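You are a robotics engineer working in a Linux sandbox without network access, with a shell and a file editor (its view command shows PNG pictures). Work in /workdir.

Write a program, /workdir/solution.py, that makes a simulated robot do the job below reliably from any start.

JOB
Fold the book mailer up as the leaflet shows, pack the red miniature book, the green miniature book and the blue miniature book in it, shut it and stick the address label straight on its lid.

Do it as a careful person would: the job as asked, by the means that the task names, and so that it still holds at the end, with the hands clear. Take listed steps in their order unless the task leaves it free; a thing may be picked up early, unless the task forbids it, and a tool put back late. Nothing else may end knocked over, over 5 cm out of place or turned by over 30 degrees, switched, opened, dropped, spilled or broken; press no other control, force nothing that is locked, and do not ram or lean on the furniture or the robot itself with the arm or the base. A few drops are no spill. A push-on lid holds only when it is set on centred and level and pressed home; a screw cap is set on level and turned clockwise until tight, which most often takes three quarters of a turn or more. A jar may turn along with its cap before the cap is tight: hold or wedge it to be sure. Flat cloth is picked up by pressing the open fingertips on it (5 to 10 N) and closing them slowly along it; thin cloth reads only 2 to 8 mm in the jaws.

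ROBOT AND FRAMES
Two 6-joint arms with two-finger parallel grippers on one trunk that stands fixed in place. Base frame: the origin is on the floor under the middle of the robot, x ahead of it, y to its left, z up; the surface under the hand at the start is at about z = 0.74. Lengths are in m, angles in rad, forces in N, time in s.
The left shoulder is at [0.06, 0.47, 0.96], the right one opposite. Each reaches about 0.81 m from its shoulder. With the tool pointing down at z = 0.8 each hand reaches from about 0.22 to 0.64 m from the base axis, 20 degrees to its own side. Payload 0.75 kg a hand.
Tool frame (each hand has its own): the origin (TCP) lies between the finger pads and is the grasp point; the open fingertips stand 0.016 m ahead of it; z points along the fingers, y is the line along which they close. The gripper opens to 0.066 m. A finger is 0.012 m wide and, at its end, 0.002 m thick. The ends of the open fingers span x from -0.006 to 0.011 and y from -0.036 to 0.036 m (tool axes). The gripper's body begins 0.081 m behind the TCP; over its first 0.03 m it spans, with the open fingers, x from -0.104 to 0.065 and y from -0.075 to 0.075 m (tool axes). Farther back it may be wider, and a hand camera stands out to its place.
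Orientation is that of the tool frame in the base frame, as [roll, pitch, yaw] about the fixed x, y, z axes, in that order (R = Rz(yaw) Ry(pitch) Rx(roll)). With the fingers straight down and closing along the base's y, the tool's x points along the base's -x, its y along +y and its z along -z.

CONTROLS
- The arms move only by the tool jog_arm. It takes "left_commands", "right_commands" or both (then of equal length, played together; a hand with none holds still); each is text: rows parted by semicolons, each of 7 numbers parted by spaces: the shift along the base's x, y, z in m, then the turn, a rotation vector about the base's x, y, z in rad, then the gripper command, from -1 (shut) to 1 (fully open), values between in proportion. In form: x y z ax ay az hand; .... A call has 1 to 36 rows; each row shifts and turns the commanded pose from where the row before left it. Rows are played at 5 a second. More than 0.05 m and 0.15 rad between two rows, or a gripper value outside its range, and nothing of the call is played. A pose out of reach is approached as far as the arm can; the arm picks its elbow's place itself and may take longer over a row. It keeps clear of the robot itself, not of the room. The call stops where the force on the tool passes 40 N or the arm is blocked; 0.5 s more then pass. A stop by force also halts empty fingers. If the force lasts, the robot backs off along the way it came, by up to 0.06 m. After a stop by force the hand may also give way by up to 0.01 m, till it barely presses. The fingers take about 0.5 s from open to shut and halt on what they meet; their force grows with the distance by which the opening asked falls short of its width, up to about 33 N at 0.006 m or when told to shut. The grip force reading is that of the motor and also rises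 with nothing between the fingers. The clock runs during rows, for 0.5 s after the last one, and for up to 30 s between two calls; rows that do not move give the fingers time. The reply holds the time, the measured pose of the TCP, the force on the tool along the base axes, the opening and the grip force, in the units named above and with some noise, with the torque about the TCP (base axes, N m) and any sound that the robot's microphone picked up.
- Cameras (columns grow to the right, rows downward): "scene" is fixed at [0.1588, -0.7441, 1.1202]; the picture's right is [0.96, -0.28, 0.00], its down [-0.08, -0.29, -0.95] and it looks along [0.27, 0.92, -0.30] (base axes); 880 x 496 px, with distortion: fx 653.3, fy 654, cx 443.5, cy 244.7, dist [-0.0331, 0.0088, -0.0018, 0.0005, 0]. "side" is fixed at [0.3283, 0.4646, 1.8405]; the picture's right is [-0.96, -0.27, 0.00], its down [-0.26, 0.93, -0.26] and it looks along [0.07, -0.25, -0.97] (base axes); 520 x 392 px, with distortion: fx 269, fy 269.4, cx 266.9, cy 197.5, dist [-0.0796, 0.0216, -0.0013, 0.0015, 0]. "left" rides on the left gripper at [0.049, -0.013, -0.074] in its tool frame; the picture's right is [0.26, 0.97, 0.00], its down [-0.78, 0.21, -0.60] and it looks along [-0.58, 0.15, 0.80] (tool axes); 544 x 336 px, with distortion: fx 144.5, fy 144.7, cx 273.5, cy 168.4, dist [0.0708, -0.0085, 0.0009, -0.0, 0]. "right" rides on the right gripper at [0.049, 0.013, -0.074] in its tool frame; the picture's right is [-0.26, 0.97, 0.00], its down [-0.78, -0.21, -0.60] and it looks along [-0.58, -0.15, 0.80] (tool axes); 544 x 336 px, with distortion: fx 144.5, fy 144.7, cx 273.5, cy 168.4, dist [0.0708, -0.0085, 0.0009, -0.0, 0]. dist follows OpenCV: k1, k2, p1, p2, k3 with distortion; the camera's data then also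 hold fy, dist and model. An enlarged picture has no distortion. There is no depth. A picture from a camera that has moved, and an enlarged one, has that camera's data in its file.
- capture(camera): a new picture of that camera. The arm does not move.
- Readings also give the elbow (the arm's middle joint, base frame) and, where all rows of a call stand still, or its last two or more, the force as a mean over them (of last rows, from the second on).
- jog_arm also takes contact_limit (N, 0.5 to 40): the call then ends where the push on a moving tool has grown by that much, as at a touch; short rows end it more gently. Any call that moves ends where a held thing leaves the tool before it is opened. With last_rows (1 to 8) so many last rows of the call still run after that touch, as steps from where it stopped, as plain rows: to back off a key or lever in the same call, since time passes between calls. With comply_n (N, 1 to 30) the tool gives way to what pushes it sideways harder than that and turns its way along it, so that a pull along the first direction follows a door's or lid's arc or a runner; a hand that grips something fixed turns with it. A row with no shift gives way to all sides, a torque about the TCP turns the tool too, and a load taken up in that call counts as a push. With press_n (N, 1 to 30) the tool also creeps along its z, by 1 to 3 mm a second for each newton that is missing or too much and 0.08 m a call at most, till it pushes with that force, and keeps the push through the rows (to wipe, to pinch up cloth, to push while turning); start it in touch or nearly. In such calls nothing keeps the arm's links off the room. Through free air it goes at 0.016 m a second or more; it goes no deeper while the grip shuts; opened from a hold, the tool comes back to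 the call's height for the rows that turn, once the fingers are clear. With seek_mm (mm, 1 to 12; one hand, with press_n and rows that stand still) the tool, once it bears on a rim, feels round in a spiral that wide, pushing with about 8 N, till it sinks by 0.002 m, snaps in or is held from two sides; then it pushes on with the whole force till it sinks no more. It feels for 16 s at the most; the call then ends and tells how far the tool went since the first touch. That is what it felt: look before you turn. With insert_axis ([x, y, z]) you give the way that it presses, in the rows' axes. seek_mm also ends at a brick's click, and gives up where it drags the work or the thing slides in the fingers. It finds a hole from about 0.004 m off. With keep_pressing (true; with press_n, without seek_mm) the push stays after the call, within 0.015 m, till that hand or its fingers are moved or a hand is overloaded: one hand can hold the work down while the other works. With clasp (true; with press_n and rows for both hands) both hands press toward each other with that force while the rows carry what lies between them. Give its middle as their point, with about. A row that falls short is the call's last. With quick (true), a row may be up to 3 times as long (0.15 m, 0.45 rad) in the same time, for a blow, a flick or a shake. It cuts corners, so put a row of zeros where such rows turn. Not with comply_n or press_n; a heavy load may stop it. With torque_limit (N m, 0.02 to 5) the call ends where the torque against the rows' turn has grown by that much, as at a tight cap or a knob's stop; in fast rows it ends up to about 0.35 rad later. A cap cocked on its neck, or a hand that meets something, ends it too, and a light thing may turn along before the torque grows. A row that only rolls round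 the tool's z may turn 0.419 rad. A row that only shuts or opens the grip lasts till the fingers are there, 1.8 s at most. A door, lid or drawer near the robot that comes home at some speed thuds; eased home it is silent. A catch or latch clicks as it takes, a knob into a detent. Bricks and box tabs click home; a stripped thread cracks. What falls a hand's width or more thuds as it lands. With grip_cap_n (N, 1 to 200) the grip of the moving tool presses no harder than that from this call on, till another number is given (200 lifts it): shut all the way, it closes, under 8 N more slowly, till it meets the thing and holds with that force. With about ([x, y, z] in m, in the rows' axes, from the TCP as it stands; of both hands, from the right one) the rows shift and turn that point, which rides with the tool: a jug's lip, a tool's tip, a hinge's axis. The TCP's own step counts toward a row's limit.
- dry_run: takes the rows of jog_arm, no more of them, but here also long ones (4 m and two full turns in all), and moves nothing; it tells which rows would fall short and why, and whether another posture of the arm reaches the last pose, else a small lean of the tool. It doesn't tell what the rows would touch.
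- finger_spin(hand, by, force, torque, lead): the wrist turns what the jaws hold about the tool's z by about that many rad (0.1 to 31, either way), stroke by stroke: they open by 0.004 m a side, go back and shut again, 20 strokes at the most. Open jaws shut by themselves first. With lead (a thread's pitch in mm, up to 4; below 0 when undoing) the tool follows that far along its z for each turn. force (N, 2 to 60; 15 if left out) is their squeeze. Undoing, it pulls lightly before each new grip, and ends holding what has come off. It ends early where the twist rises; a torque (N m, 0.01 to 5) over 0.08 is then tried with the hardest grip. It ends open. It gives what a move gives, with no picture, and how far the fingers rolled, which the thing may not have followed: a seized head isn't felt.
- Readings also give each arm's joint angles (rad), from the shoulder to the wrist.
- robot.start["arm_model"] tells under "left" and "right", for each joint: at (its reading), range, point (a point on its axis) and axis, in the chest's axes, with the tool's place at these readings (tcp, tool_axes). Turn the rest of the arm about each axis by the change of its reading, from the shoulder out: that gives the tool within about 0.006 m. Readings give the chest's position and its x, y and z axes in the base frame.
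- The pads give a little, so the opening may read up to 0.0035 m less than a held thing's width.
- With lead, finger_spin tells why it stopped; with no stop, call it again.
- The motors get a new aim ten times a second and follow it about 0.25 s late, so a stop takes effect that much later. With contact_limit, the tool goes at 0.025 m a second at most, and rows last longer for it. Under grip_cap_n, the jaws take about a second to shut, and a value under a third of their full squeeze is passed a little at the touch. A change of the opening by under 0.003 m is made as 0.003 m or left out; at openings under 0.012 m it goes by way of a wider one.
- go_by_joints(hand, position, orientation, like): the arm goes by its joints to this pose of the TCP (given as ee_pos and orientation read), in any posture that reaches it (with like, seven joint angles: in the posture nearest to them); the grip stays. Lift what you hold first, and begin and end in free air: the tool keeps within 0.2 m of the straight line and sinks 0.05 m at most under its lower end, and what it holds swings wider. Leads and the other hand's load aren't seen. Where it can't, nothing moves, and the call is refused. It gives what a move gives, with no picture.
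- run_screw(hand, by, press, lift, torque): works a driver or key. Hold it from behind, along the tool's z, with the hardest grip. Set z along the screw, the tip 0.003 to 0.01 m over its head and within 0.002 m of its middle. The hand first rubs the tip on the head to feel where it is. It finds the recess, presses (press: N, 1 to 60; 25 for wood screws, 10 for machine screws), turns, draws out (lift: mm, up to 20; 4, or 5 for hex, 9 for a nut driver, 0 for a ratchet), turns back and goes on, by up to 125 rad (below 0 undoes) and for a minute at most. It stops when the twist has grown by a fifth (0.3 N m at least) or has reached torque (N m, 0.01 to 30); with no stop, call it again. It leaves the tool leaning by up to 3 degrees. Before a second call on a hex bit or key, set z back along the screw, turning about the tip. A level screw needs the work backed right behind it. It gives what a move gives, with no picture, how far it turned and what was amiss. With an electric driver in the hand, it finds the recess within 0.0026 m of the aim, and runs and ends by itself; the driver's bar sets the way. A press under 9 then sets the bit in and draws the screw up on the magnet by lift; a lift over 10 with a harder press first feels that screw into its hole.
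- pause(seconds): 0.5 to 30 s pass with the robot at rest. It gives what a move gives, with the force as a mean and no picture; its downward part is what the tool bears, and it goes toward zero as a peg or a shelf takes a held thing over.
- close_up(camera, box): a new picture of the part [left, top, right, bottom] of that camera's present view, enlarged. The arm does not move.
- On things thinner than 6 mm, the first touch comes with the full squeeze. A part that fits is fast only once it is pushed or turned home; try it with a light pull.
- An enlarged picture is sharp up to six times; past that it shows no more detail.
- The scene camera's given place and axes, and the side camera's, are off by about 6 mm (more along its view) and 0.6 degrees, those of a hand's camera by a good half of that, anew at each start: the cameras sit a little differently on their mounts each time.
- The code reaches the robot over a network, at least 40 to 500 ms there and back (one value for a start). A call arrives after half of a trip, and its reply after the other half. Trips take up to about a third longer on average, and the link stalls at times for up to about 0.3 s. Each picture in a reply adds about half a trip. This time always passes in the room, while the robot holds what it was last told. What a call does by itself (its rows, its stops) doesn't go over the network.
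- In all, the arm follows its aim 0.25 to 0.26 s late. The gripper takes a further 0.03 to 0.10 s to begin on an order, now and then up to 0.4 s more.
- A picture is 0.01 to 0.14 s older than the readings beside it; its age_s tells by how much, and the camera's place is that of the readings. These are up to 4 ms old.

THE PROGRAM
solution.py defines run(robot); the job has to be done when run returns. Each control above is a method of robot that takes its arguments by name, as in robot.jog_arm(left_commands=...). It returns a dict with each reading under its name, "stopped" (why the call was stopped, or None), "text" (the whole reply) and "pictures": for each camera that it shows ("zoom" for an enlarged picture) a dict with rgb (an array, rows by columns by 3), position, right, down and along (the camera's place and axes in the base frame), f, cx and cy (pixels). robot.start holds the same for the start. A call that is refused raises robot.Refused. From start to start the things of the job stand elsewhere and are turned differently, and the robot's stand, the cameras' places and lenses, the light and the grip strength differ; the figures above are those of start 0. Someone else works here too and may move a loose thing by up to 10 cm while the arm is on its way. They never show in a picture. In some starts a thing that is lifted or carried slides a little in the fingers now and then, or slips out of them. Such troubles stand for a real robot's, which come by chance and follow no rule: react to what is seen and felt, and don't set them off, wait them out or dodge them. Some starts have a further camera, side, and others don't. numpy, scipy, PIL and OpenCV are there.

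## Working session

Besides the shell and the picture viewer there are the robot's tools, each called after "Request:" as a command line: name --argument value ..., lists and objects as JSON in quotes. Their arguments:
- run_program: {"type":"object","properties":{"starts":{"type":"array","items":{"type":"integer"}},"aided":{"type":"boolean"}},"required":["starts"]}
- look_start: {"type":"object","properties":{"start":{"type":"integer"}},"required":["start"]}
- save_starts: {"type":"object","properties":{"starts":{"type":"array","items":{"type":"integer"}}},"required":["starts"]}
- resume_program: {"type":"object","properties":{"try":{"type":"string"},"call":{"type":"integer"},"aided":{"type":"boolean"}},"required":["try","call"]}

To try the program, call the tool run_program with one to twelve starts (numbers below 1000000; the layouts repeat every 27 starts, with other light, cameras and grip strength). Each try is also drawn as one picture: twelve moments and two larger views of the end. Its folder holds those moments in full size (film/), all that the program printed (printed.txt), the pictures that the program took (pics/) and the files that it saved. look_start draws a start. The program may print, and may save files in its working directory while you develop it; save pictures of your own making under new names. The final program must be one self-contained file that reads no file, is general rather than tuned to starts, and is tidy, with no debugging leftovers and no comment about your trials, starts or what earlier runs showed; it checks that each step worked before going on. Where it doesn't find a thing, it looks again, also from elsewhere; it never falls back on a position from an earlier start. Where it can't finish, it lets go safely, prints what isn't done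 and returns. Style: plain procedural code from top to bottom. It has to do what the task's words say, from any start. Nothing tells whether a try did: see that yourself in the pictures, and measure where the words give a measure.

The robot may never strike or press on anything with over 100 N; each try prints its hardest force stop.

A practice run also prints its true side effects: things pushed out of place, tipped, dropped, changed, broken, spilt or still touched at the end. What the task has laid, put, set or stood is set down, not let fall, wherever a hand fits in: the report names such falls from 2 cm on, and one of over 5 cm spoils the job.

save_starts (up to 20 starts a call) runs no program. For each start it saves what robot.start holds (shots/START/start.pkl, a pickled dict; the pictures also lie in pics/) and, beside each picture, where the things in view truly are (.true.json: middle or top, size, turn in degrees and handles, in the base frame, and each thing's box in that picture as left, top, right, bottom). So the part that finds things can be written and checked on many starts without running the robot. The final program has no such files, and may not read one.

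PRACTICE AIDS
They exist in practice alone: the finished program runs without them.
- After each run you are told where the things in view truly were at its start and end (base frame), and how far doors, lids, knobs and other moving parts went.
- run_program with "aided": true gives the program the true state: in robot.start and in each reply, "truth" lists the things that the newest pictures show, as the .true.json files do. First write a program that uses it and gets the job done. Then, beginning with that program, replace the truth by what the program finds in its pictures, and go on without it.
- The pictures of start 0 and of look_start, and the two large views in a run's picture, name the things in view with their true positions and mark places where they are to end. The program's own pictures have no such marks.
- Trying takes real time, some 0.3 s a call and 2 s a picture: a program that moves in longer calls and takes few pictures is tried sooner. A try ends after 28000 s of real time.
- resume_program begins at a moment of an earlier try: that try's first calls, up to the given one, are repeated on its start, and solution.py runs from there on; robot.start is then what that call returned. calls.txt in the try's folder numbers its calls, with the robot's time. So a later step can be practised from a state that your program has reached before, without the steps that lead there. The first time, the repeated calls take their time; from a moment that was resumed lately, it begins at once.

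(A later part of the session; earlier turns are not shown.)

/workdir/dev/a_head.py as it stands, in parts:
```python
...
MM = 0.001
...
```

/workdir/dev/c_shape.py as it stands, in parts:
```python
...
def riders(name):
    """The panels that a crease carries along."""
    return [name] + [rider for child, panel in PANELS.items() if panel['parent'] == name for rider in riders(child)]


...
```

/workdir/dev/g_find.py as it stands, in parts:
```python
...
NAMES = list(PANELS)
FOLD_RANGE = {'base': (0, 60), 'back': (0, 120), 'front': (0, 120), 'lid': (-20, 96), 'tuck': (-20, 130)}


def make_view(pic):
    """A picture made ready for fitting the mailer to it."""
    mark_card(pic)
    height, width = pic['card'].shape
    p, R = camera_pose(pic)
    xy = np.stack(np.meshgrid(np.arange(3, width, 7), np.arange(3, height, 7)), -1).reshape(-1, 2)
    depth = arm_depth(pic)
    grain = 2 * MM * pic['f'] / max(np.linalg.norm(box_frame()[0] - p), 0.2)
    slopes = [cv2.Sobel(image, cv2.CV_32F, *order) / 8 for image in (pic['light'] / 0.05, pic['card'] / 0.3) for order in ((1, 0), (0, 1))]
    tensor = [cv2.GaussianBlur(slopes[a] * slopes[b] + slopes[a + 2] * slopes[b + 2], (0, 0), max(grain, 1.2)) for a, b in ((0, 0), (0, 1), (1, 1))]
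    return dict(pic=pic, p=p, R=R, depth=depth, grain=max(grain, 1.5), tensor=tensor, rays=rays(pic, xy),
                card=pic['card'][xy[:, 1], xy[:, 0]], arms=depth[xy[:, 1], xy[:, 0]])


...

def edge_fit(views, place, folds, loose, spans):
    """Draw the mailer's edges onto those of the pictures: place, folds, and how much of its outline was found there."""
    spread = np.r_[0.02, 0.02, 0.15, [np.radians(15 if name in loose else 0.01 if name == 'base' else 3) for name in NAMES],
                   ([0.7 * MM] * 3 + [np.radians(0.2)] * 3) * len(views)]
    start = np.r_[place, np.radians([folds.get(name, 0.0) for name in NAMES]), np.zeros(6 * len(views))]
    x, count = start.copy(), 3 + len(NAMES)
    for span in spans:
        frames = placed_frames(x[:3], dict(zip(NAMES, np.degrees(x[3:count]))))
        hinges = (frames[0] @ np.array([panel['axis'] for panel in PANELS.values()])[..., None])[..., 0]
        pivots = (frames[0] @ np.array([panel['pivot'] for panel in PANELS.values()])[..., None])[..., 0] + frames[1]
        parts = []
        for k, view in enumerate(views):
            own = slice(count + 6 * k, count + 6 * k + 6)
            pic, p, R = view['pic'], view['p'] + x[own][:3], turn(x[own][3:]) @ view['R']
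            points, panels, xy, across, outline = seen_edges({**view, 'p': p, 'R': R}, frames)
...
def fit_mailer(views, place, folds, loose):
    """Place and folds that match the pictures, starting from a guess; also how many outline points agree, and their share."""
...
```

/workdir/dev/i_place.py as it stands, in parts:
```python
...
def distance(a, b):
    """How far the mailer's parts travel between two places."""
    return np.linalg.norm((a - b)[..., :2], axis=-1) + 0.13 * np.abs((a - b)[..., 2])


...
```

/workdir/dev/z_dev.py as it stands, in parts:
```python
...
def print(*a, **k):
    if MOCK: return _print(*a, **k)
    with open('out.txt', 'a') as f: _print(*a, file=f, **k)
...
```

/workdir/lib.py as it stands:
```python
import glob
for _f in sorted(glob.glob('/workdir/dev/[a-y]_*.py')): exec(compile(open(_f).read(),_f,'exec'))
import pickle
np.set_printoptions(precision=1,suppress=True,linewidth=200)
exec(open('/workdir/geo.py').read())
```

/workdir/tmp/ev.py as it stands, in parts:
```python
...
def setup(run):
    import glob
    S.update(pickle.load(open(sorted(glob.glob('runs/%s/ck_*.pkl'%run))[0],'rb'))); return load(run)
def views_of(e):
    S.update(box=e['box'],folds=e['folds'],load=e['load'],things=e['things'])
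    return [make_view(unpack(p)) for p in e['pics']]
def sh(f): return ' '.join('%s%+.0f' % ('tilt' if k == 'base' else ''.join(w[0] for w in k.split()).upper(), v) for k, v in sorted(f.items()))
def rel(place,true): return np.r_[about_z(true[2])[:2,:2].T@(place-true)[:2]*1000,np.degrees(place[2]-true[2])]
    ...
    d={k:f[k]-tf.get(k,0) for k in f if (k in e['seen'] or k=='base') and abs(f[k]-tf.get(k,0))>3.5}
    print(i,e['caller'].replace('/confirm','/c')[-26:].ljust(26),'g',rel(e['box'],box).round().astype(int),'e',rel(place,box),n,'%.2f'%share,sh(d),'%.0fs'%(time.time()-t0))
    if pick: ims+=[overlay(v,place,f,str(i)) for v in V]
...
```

View /workdir/tmp/a.png

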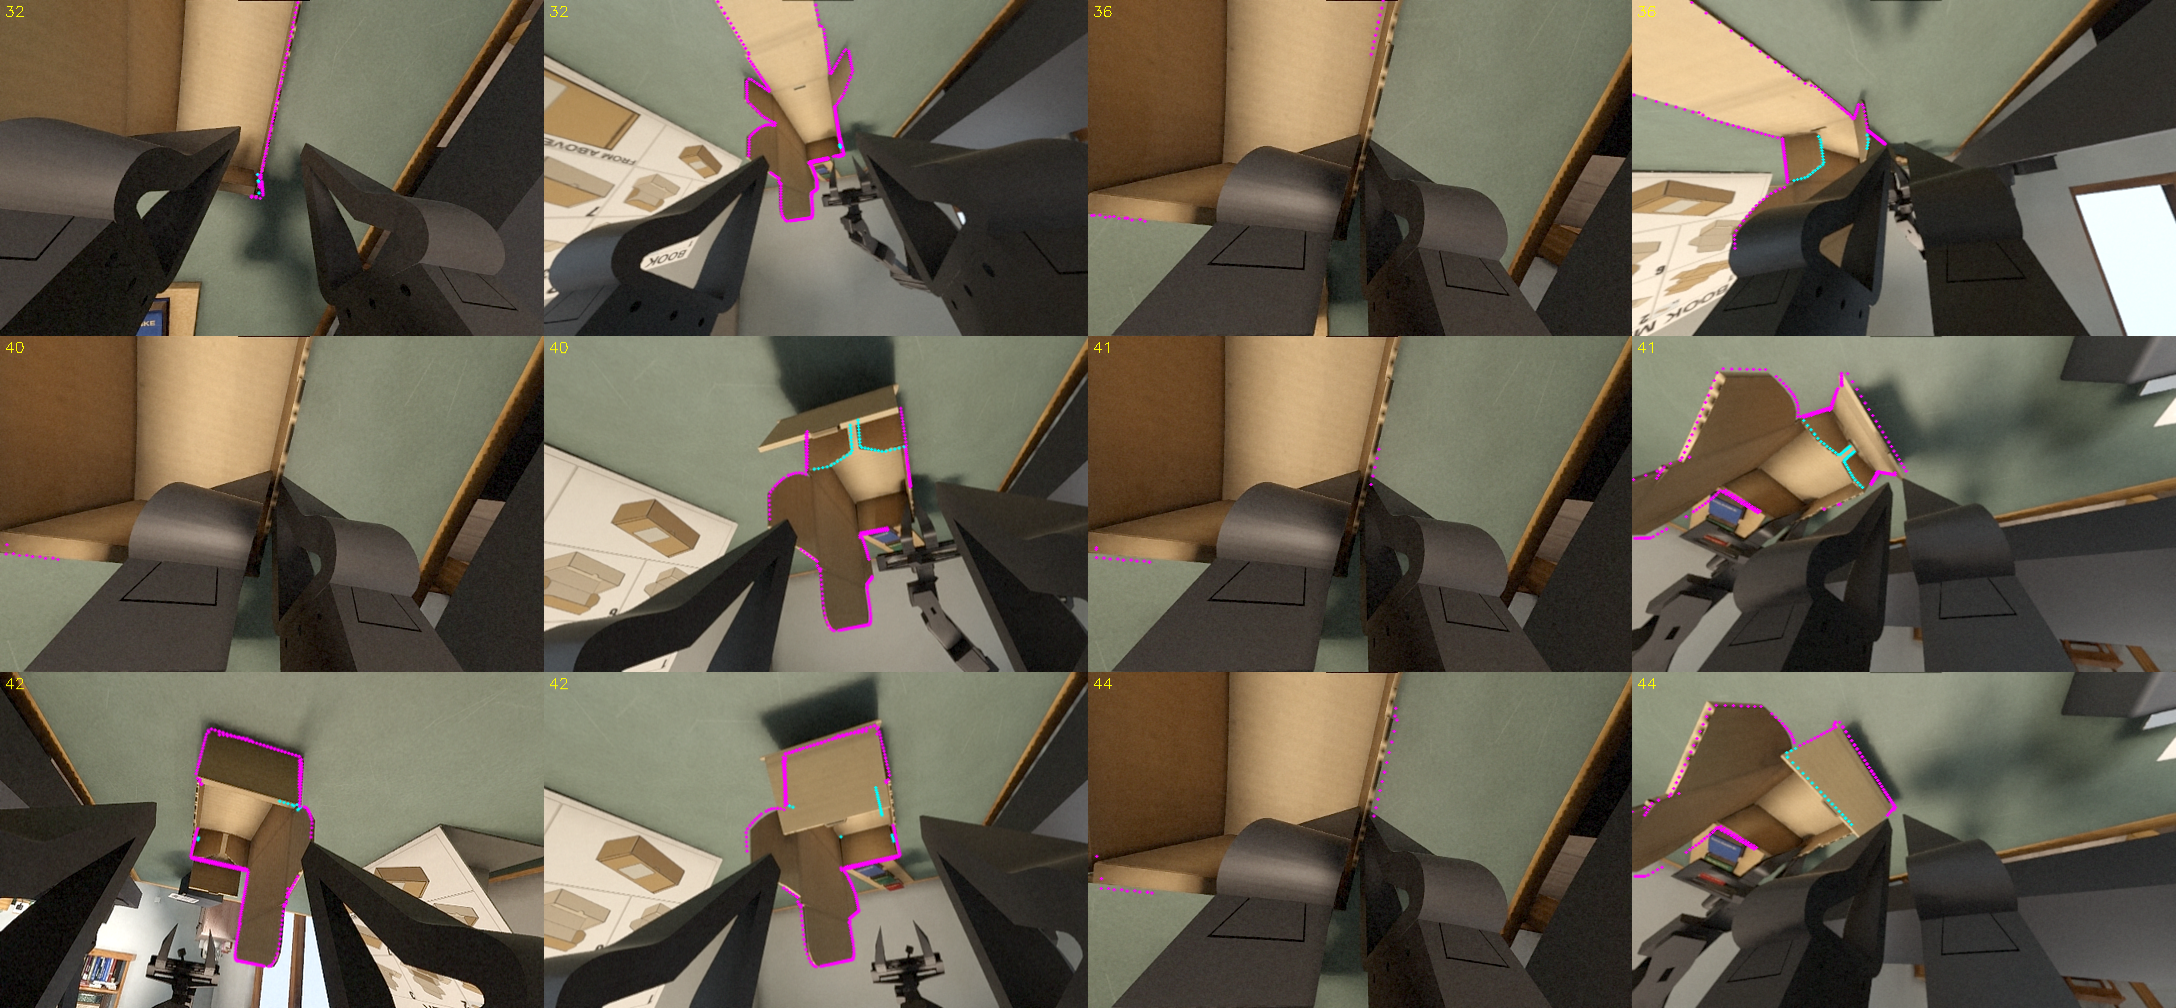

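```bash
cd /workdir && python3 - <<'E'
import re
s=open('dev/g_find.py').read()
s=s.replace('''def edge_fit(views, place, folds, loose, spans):
    """Draw the mailer's edges onto those of the pictures: place, folds, and how much of its outline was found there."""
    spread = np.r_[0.02, 0.02, 0.15, [np.radians(15 if name in loose else 0.01 if name == 'base' else 3) for name in NAMES],
                   ([0.7 * MM] * 3 + [np.radians(0.2)] * 3) * len(views)]
    start = np.r_[place, np.radians([folds.get(name, 0.0) for name in NAMES]), np.zeros(6 * len(views))]
    x, count = start.copy(), 3 + len(NAMES)
''','''def edge_fit(views, place, folds, loose, spans, within=20 * MM):
    """Draw the mailer's edges onto those of the pictures: place, folds, and how much of its outline was found there."""
    spread = np.r_[within, within, 8 * within, [np.radians(15 if name in loose else 0.01 if name == 'base' else FOLD_SPREAD) for name in NAMES],
                   np.concatenate([VIEW_SPREAD * view['doubt'] for view in views])]
    start = np.r_[place, np.radians([folds.get(name, 0.0) for name in NAMES]), np.zeros(6 * len(views))]
    x, count = start.copy(), 3 + len(NAMES)
''')
s=s.replace("'tuck': (-20, 130)}\n","'tuck': (-20, 130)}\nFOLD_SPREAD = 3\nVIEW_SPREAD = np.r_[[0.7 * MM] * 3, np.radians([0.2] * 3)]\n")
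s=s.replace("def make_view(pic):","def make_view(pic, doubt=1):").replace("return dict(pic=pic, p=p, R=R, depth=depth,","return dict(pic=pic, p=p, R=R, doubt=doubt, depth=depth,")
open('dev/g_find.py','w').write(s)
E
cat > tmp/ev2.py <<'E'
# chained evaluation: python3 tmp/ev2.py "setup code" runs...
import sys; sys.argv,A=sys.argv[:1],sys.argv[1:]
__name__='x'; exec(open('/workdir/tmp/ev.py').read())
SKIP=True; NEAR=None; VERB=False
def one(e,V,box,folds):
    place,f,n,share=fit_mailer(V,box,folds,e['loose'])
    if NEAR and 'confirm' in e['caller'] and distance(place,box)<.012:
        place,f,n,share=edge_fit(V,box,f,e['loose'],(7,5,4,3),NEAR*MM)
    return place,f,n,share
exec(A[0]); E=[]; F=[]; SH=[]
for run in A[1:]:
    L=setup(run); err=np.zeros(3); ferr={}; ptf={}; CACHE=[]
    for i,e in enumerate(L):
        if e['kind']!='locate': continue
        box,tf=e['true']
        if not e['caller']: err*=0; ferr={}; continue
        V=views_of(e)
        if SKIP: V=[v for v in V if not .0012<v['pic']['gap'][v['pic']['camera']]<.006] or V
        folds={k:v+(ferr.get(k,0) if v==ptf.get(k) else 0) for k,v in e['folds'].items()}
        place,f,n,share=one(e,V,e['box']+err,folds)
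        d={k:f[k]-tf.get(k,0) for k in f if (k in e['seen'] or k=='base')}
        err=place-box; ferr={k:np.clip(f[k]-tf.get(k,0),-12,12) for k in f}; ptf=tf; r=rel(place,box)
        E.append([*r,'confirm' in e['caller']]); F+=list(d.values()); SH.append(share)
        if VERB and (np.abs(r*[1,1,2]).max()>VERB or max(map(abs,d.values()))>2.5*VERB or share<.5): print(run[4:],i,e['caller'].replace('/confirm','/c')[-22:].ljust(22),r,n,'%.2f'%share,sh({k:v for k,v in d.items() if abs(v)>6}))
E=np.array(E); F=np.abs(F); c=E[:,3]>0
print(A[0],'\n  confirm rms',np.sqrt((E[c,:3]**2).mean(0)).round(2).tolist(),'max',np.abs(E[c,:3]).max(0),'other',np.sqrt((E[~c,:3]**2).mean(0)).round(2).tolist(),np.abs(E[~c,:3]).max(0),'folds p90 %.1f >10: %d'%(np.percentile(F,90),(F>10).sum()),'share p10 %.2f med %.2f'%tuple(np.percentile(SH,[10,50])))
E
export OMP_NUM_THREADS=1; R="085_start1 085_start3 085_start7"
(python3 tmp/ev2.py "SKIP=False" $R; python3 tmp/ev2.py "VIEW_SPREAD*=2" $R; python3 tmp/ev2.py "VIEW_SPREAD*=3;NEAR=2" $R) > tmp/e1.txt 2>&1 &
(python3 tmp/ev2.py "pass" $R; python3 tmp/ev2.py "VIEW_SPREAD*=2;NEAR=2" $R;python3 tmp/ev2.py "VIEW_SPREAD*=2;NEAR=2;FOLD_SPREAD=1.5" $R) > tmp/e2.txt 2>&1; wait; cat tmp/e1.txt tmp/e2.txt
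```

```text
SKIP=False 
  confirm rms [2.59, 1.92, 0.36] max [8.7 6.7 1. ] other [2.6, 1.23, 0.43] [9.2 4.3 1.7] folds p90 5.8 >10: 70 share p10 0.59 med 0.79
VIEW_SPREAD*=2 
  confirm rms [3.2, 2.68, 0.72] max [11.   8.6  4.6] other [3.15, 1.56, 0.41] [10.4  6.6  2.2] folds p90 6.5 >10: 83 share p10 0.61 med 0.80
VIEW_SPREAD*=3;NEAR=2 
  confirm rms [2.99, 2.09, 0.65] max [11.4  9.2  4.3] other [3.19, 1.72, 0.5] [10.8  6.3  2.2] folds p90 7.0 >10: 88 share p10 0.62 med 0.80
pass 
  confirm rms [2.64, 2.39, 0.67] max [9.9 7.8 4.3] other [2.79, 1.71, 0.55] [9.2 5.8 2. ] folds p90 6.6 >10: 83 share p10 0.59 med 0.79
VIEW_SPREAD*=2;NEAR=2 
  confirm rms [2.69, 2.06, 0.69] max [10.5  8.2  4.6] other [3.12, 1.6, 0.42] [10.5  6.7  2.2] folds p90 6.8 >10: 96 share p10 0.60 med 0.80
VIEW_SPREAD*=2;NEAR=2;FOLD_SPREAD=1.5 
  confirm rms [2.3, 1.61, 0.41] max [7.6 5.  1.6] other [3.02, 1.32, 0.46] [11.2  5.3  2.1] folds p90 5.3 >10: 42 share p10 0.59 med 0.79
```

```bash
cd /workdir && python3 - <<'E'
s=open('tmp/ev2.py').read()
s=s.replace("SKIP=True; NEAR=None; VERB=False","SKIP=False; NEAR=None; VERB=False; KEEP=(); DOUBT=1")
s=s.replace("    return place,f,n,share\nexec","    f={k:(folds.get(k,0) if any(k.endswith(w) for w in KEEP) and not any(k in riders(l) for l in e['loose'] if l.endswith('outer') or l==k) else v) for k,v in f.items()}\n    return place,f,n,share\nexec")
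s=s.replace("        if SKIP:","        for v in V: v['doubt']=DOUBT if .0012<v['pic']['gap'][v['pic']['camera']]<.006 else 1\n        if SKIP:")
open('tmp/ev2.py','w').write(s)
E
export OMP_NUM_THREADS=1; R="085_start1 085_start3 085_start7"
(python3 tmp/ev2.py "NEAR=2;FOLD_SPREAD=1.5" $R; python3 tmp/ev2.py "VIEW_SPREAD*=.5;NEAR=2;FOLD_SPREAD=1.5;DOUBT=4" $R; python3 tmp/ev2.py "NEAR=1;FOLD_SPREAD=1.5;KEEP=('outer','top','inner','tuck','ear')" $R) > tmp/e1.txt 2>&1 &
(python3 tmp/ev2.py "NEAR=2;FOLD_SPREAD=1.5;KEEP=('outer','top','inner','tuck','ear')" $R; python3 tmp/ev2.py "NEAR=2;FOLD_SPREAD=1;KEEP=('outer','top','inner','tuck','ear');DOUBT=3" $R;python3 tmp/ev2.py "VIEW_SPREAD*=.5;NEAR=1;FOLD_SPREAD=1;KEEP=('outer','top','inner','tuck','ear');DOUBT=4" $R) > tmp/e2.txt 2>&1; wait; cat tmp/e1.txt tmp/e2.txt
```

```text
NEAR=2;FOLD_SPREAD=1.5 
  confirm rms [2.37, 1.86, 0.37] max [7.4 6.1 1.7] other [2.65, 1.05, 0.4] [8.1 4.7 1.9] folds p90 5.1 >10: 29 share p10 0.57 med 0.78
VIEW_SPREAD*=.5;NEAR=2;FOLD_SPREAD=1.5;DOUBT=4 
  confirm rms [1.74, 1.9, 0.49] max [8.  5.8 1.9] other [2.0, 1.57, 0.54] [5.1 6.7 2. ] folds p90 5.2 >10: 30 share p10 0.57 med 0.79
NEAR=1;FOLD_SPREAD=1.5;KEEP=('outer','top','inner','tuck','ear') 
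  confirm rms [2.58, 2.27, 0.47] max [8.1 7.6 1.7] other [3.16, 1.69, 0.51] [8.7 7.6 1.8] folds p90 4.7 >10: 42 share p10 0.55 med 0.78
NEAR=2;FOLD_SPREAD=1.5;KEEP=('outer','top','inner','tuck','ear') 
  confirm rms [2.3, 1.78, 0.44] max [7.  6.5 1.7] other [3.17, 1.19, 0.44] [8.7 5.  2. ] folds p90 4.6 >10: 41 share p10 0.56 med 0.78
NEAR=2;FOLD_SPREAD=1;KEEP=('outer','top','inner','tuck','ear');DOUBT=3 
  confirm rms [1.89, 1.85, 0.48] max [7.  6.3 2. ] other [2.18, 1.26, 0.46] [6.2 4.9 1.9] folds p90 4.6 >10: 41 share p10 0.55 med 0.77
VIEW_SPREAD*=.5;NEAR=1;FOLD_SPREAD=1;KEEP=('outer','top','inner','tuck','ear');DOUBT=4 
  confirm rms [1.58, 2.01, 0.54] max [6.6 6.  2. ] other [2.0, 1.69, 0.53] [5.6 6.7 2. ] folds p90 4.7 >10: 41 share p10 0.53 med 0.78
```

```bash
cd /workdir && export OMP_NUM_THREADS=1; python3 tmp/ev2.py "VIEW_SPREAD*=.7;NEAR=2;FOLD_SPREAD=1.2;DOUBT=3;VERB=4" 085_start1 085_start3 085_start7 > tmp/e1.txt 2>&1 & python3 tmp/ev2.py "VIEW_SPREAD*=.7;NEAR=2;FOLD_SPREAD=1.2;DOUBT=3;VERB=4" 085_start0 085_start9 087_start1 > tmp/e2.txt 2>&1; wait; cut -c1-150 tmp/e1.txt tmp/e2.txt
```

```text
start1 17 aise_front/crease_back [-0.5 -0.2  0. ] 411 0.70 LBE-21
start1 18 g/carry/steady_front/c [ 2.6 -0.2  0.1] 276 0.84 RBE-21
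start1 19 fold_ear/bring         [ 4.3 -0.5 -0.3] 222 0.77 RBE-13
start1 20 fold_ear/pinch_flap/c  [ 4.2 -0.9 -0.4] 51 0.53 LBE-10 RBE-11
start1 21 fold_ear               [5.6 0.8 0.3] 156 0.60 RBE-10
start1 22 fold_ear/pinch_flap/c  [ 4.7  1.8 -0. ] 92 0.85 RBE-8
start1 23 fold_ear               [5.  0.3 0.4] 150 0.59 RBE-7
start1 25 raise_flap             [5.6 0.6 0.5] 182 0.76 
start1 28 ll_flap/steady_front/c [5.1 0.5 0.3] 220 0.79 
start1 31 g/carry/steady_front/c [-0.4 -4.3  1.1] 189 0.66 
start1 35 fold_ear/pinch_flap/c  [-4.4  2.   0.5] 108 0.96 
start1 39 roll_flap/bring        [-0.3 -6.8  2. ] 103 0.58 
start1 54 ld_wing/steady_front/c [-1.2 -5.4 -1. ] 146 0.52 F+21 RT-6
start1 57 ld_wing/steady_front/c [ 0.5 -2.8  0.3] 211 0.79 F+15 RT-7
start1 66 close_lid/set_wing/c   [ 1.5 -2.8 -0.6] 171 0.54 RT-9 RW+6 T+26
start1 68 close_lid/shut_lid/c   [-0.1 -0.3  0.1] 169 0.72 RT-9 T+11
start3 15 aise_front/crease_back [ 1.  -0.1 -0.1] 498 0.75 LBE-10 RBE-10
start3 16 g/carry/steady_front/c [ 2.  -0.2  0. ] 258 0.79 RBE-10
start3 19 fold_ear               [5.2 1.4 0.7] 219 0.79 
start3 32 g/carry/steady_front/c [-1.3 -4.6  0.9] 163 0.50 
start3 35 fold_ear               [-2.1 -4.7  1.9] 173 0.64 
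start3 36 fold_ear/pinch_flap/c  [-7.3  5.7 -0.4] 146 0.91 
start3 40 roll_flap/bring        [-2.5 -0.7 -0.8] 94 0.42 
start3 43 ll_flap/steady_front/c [ 0.8 -4.7  1. ] 166 0.56 F+25
start3 44 roll_flap/c            [-0.8 -4.7  1.8] 48 0.32 
start3 46 ll_flap/steady_front/c [ 1.5 -4.4  0.4] 172 0.56 F+25
start3 47 roll_flap/c            [ 0.  -5.2  1.8] 52 0.37 
start7 19 aise_front/crease_back [-0.1 -0.7 -0. ] 298 0.52 RBE-23
start7 20 g/carry/steady_front/c [ 1.3 -1.  -0.1] 167 0.55 RBE-12
start7 21 fold_ear/bring         [2.7 1.6 0.5] 196 0.58 RBE-12
start7 22 fold_ear/pinch_flap/c  [ 1.3 -0.3  0. ] 36 0.33 LBE-23 RBE-12
start7 23 fold_ear               [2.3 1.9 0.5] 200 0.73 RBE-12
start7 24 fold_ear/pinch_flap/c  [-0.   0.7  0.4] 78 0.73 RBE-11
start7 25 fold_ear               [4.1 0.3 0.1] 190 0.71 RBE-10
VIEW_SPREAD*=.7;NEAR=2;FOLD_SPREAD=1.2;DOUBT=3;VERB=4 
  confirm rms [1.84, 1.93, 0.5] max [7.3 5.7 1.8] other [2.09, 1.53, 0.5] [5.6 6.8 2. ] folds p90 5.1 >10: 20 share p10 0.56 med 0.79
start0 17 aise_front/crease_back [ 1.6  0.  -0.1] 513 0.74 LBE-10
start0 18 g/carry/steady_front/c [ 2.4 -0.3  0. ] 308 0.80 RBE-11
start0 27 roll_flap              [ 1.4 -0.1  0.1] 372 0.67 LBE-10
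start0 30 roll_flap              [ 1.1 -1.7  0.9] 349 0.60 LBE-11 LI+90 LO-24 LT+77
start0 31 ll_flap/steady_front/c [ 1.7 -0.6  0.3] 177 0.52 LI+12
start0 33 roll_flap              [ 1.  -1.3  0.5] 328 0.61 LBE-11 LI+90 LO-28 LT+77
start9 17 aise_front/crease_back [-0.7 -0.1  0. ] 476 0.74 LBE-19
start9 18 g/carry/steady_front/c [ 1.9 -0.2  0. ] 293 0.83 RBE-19
start9 19 fold_ear/bring         [3.2 0.5 0.2] 260 0.86 RBE-10
start9 21 fold_ear               [6.5 1.  0.3] 223 0.68 RBE-8
start9 22 fold_ear/pinch_flap/c  [ 5.5  1.4 -0.4] 121 0.83 RBE-7
start9 23 fold_ear               [6.5 0.9 0.1] 209 0.67 RBE-6
start9 26 roll_flap/bring        [4.5 0.9 0.4] 158 0.63 
VIEW_SPREAD*=.7;NEAR=2;FOLD_SPREAD=1.2;DOUBT=3;VERB=4 
  confirm rms [1.77, 0.7, 0.26] max [5.5 1.6 0.9] other [2.5, 0.99, 0.33] [6.5 2.3 0.9] folds p90 2.1 >10: 15 share p10 0.60 med 0.81
```

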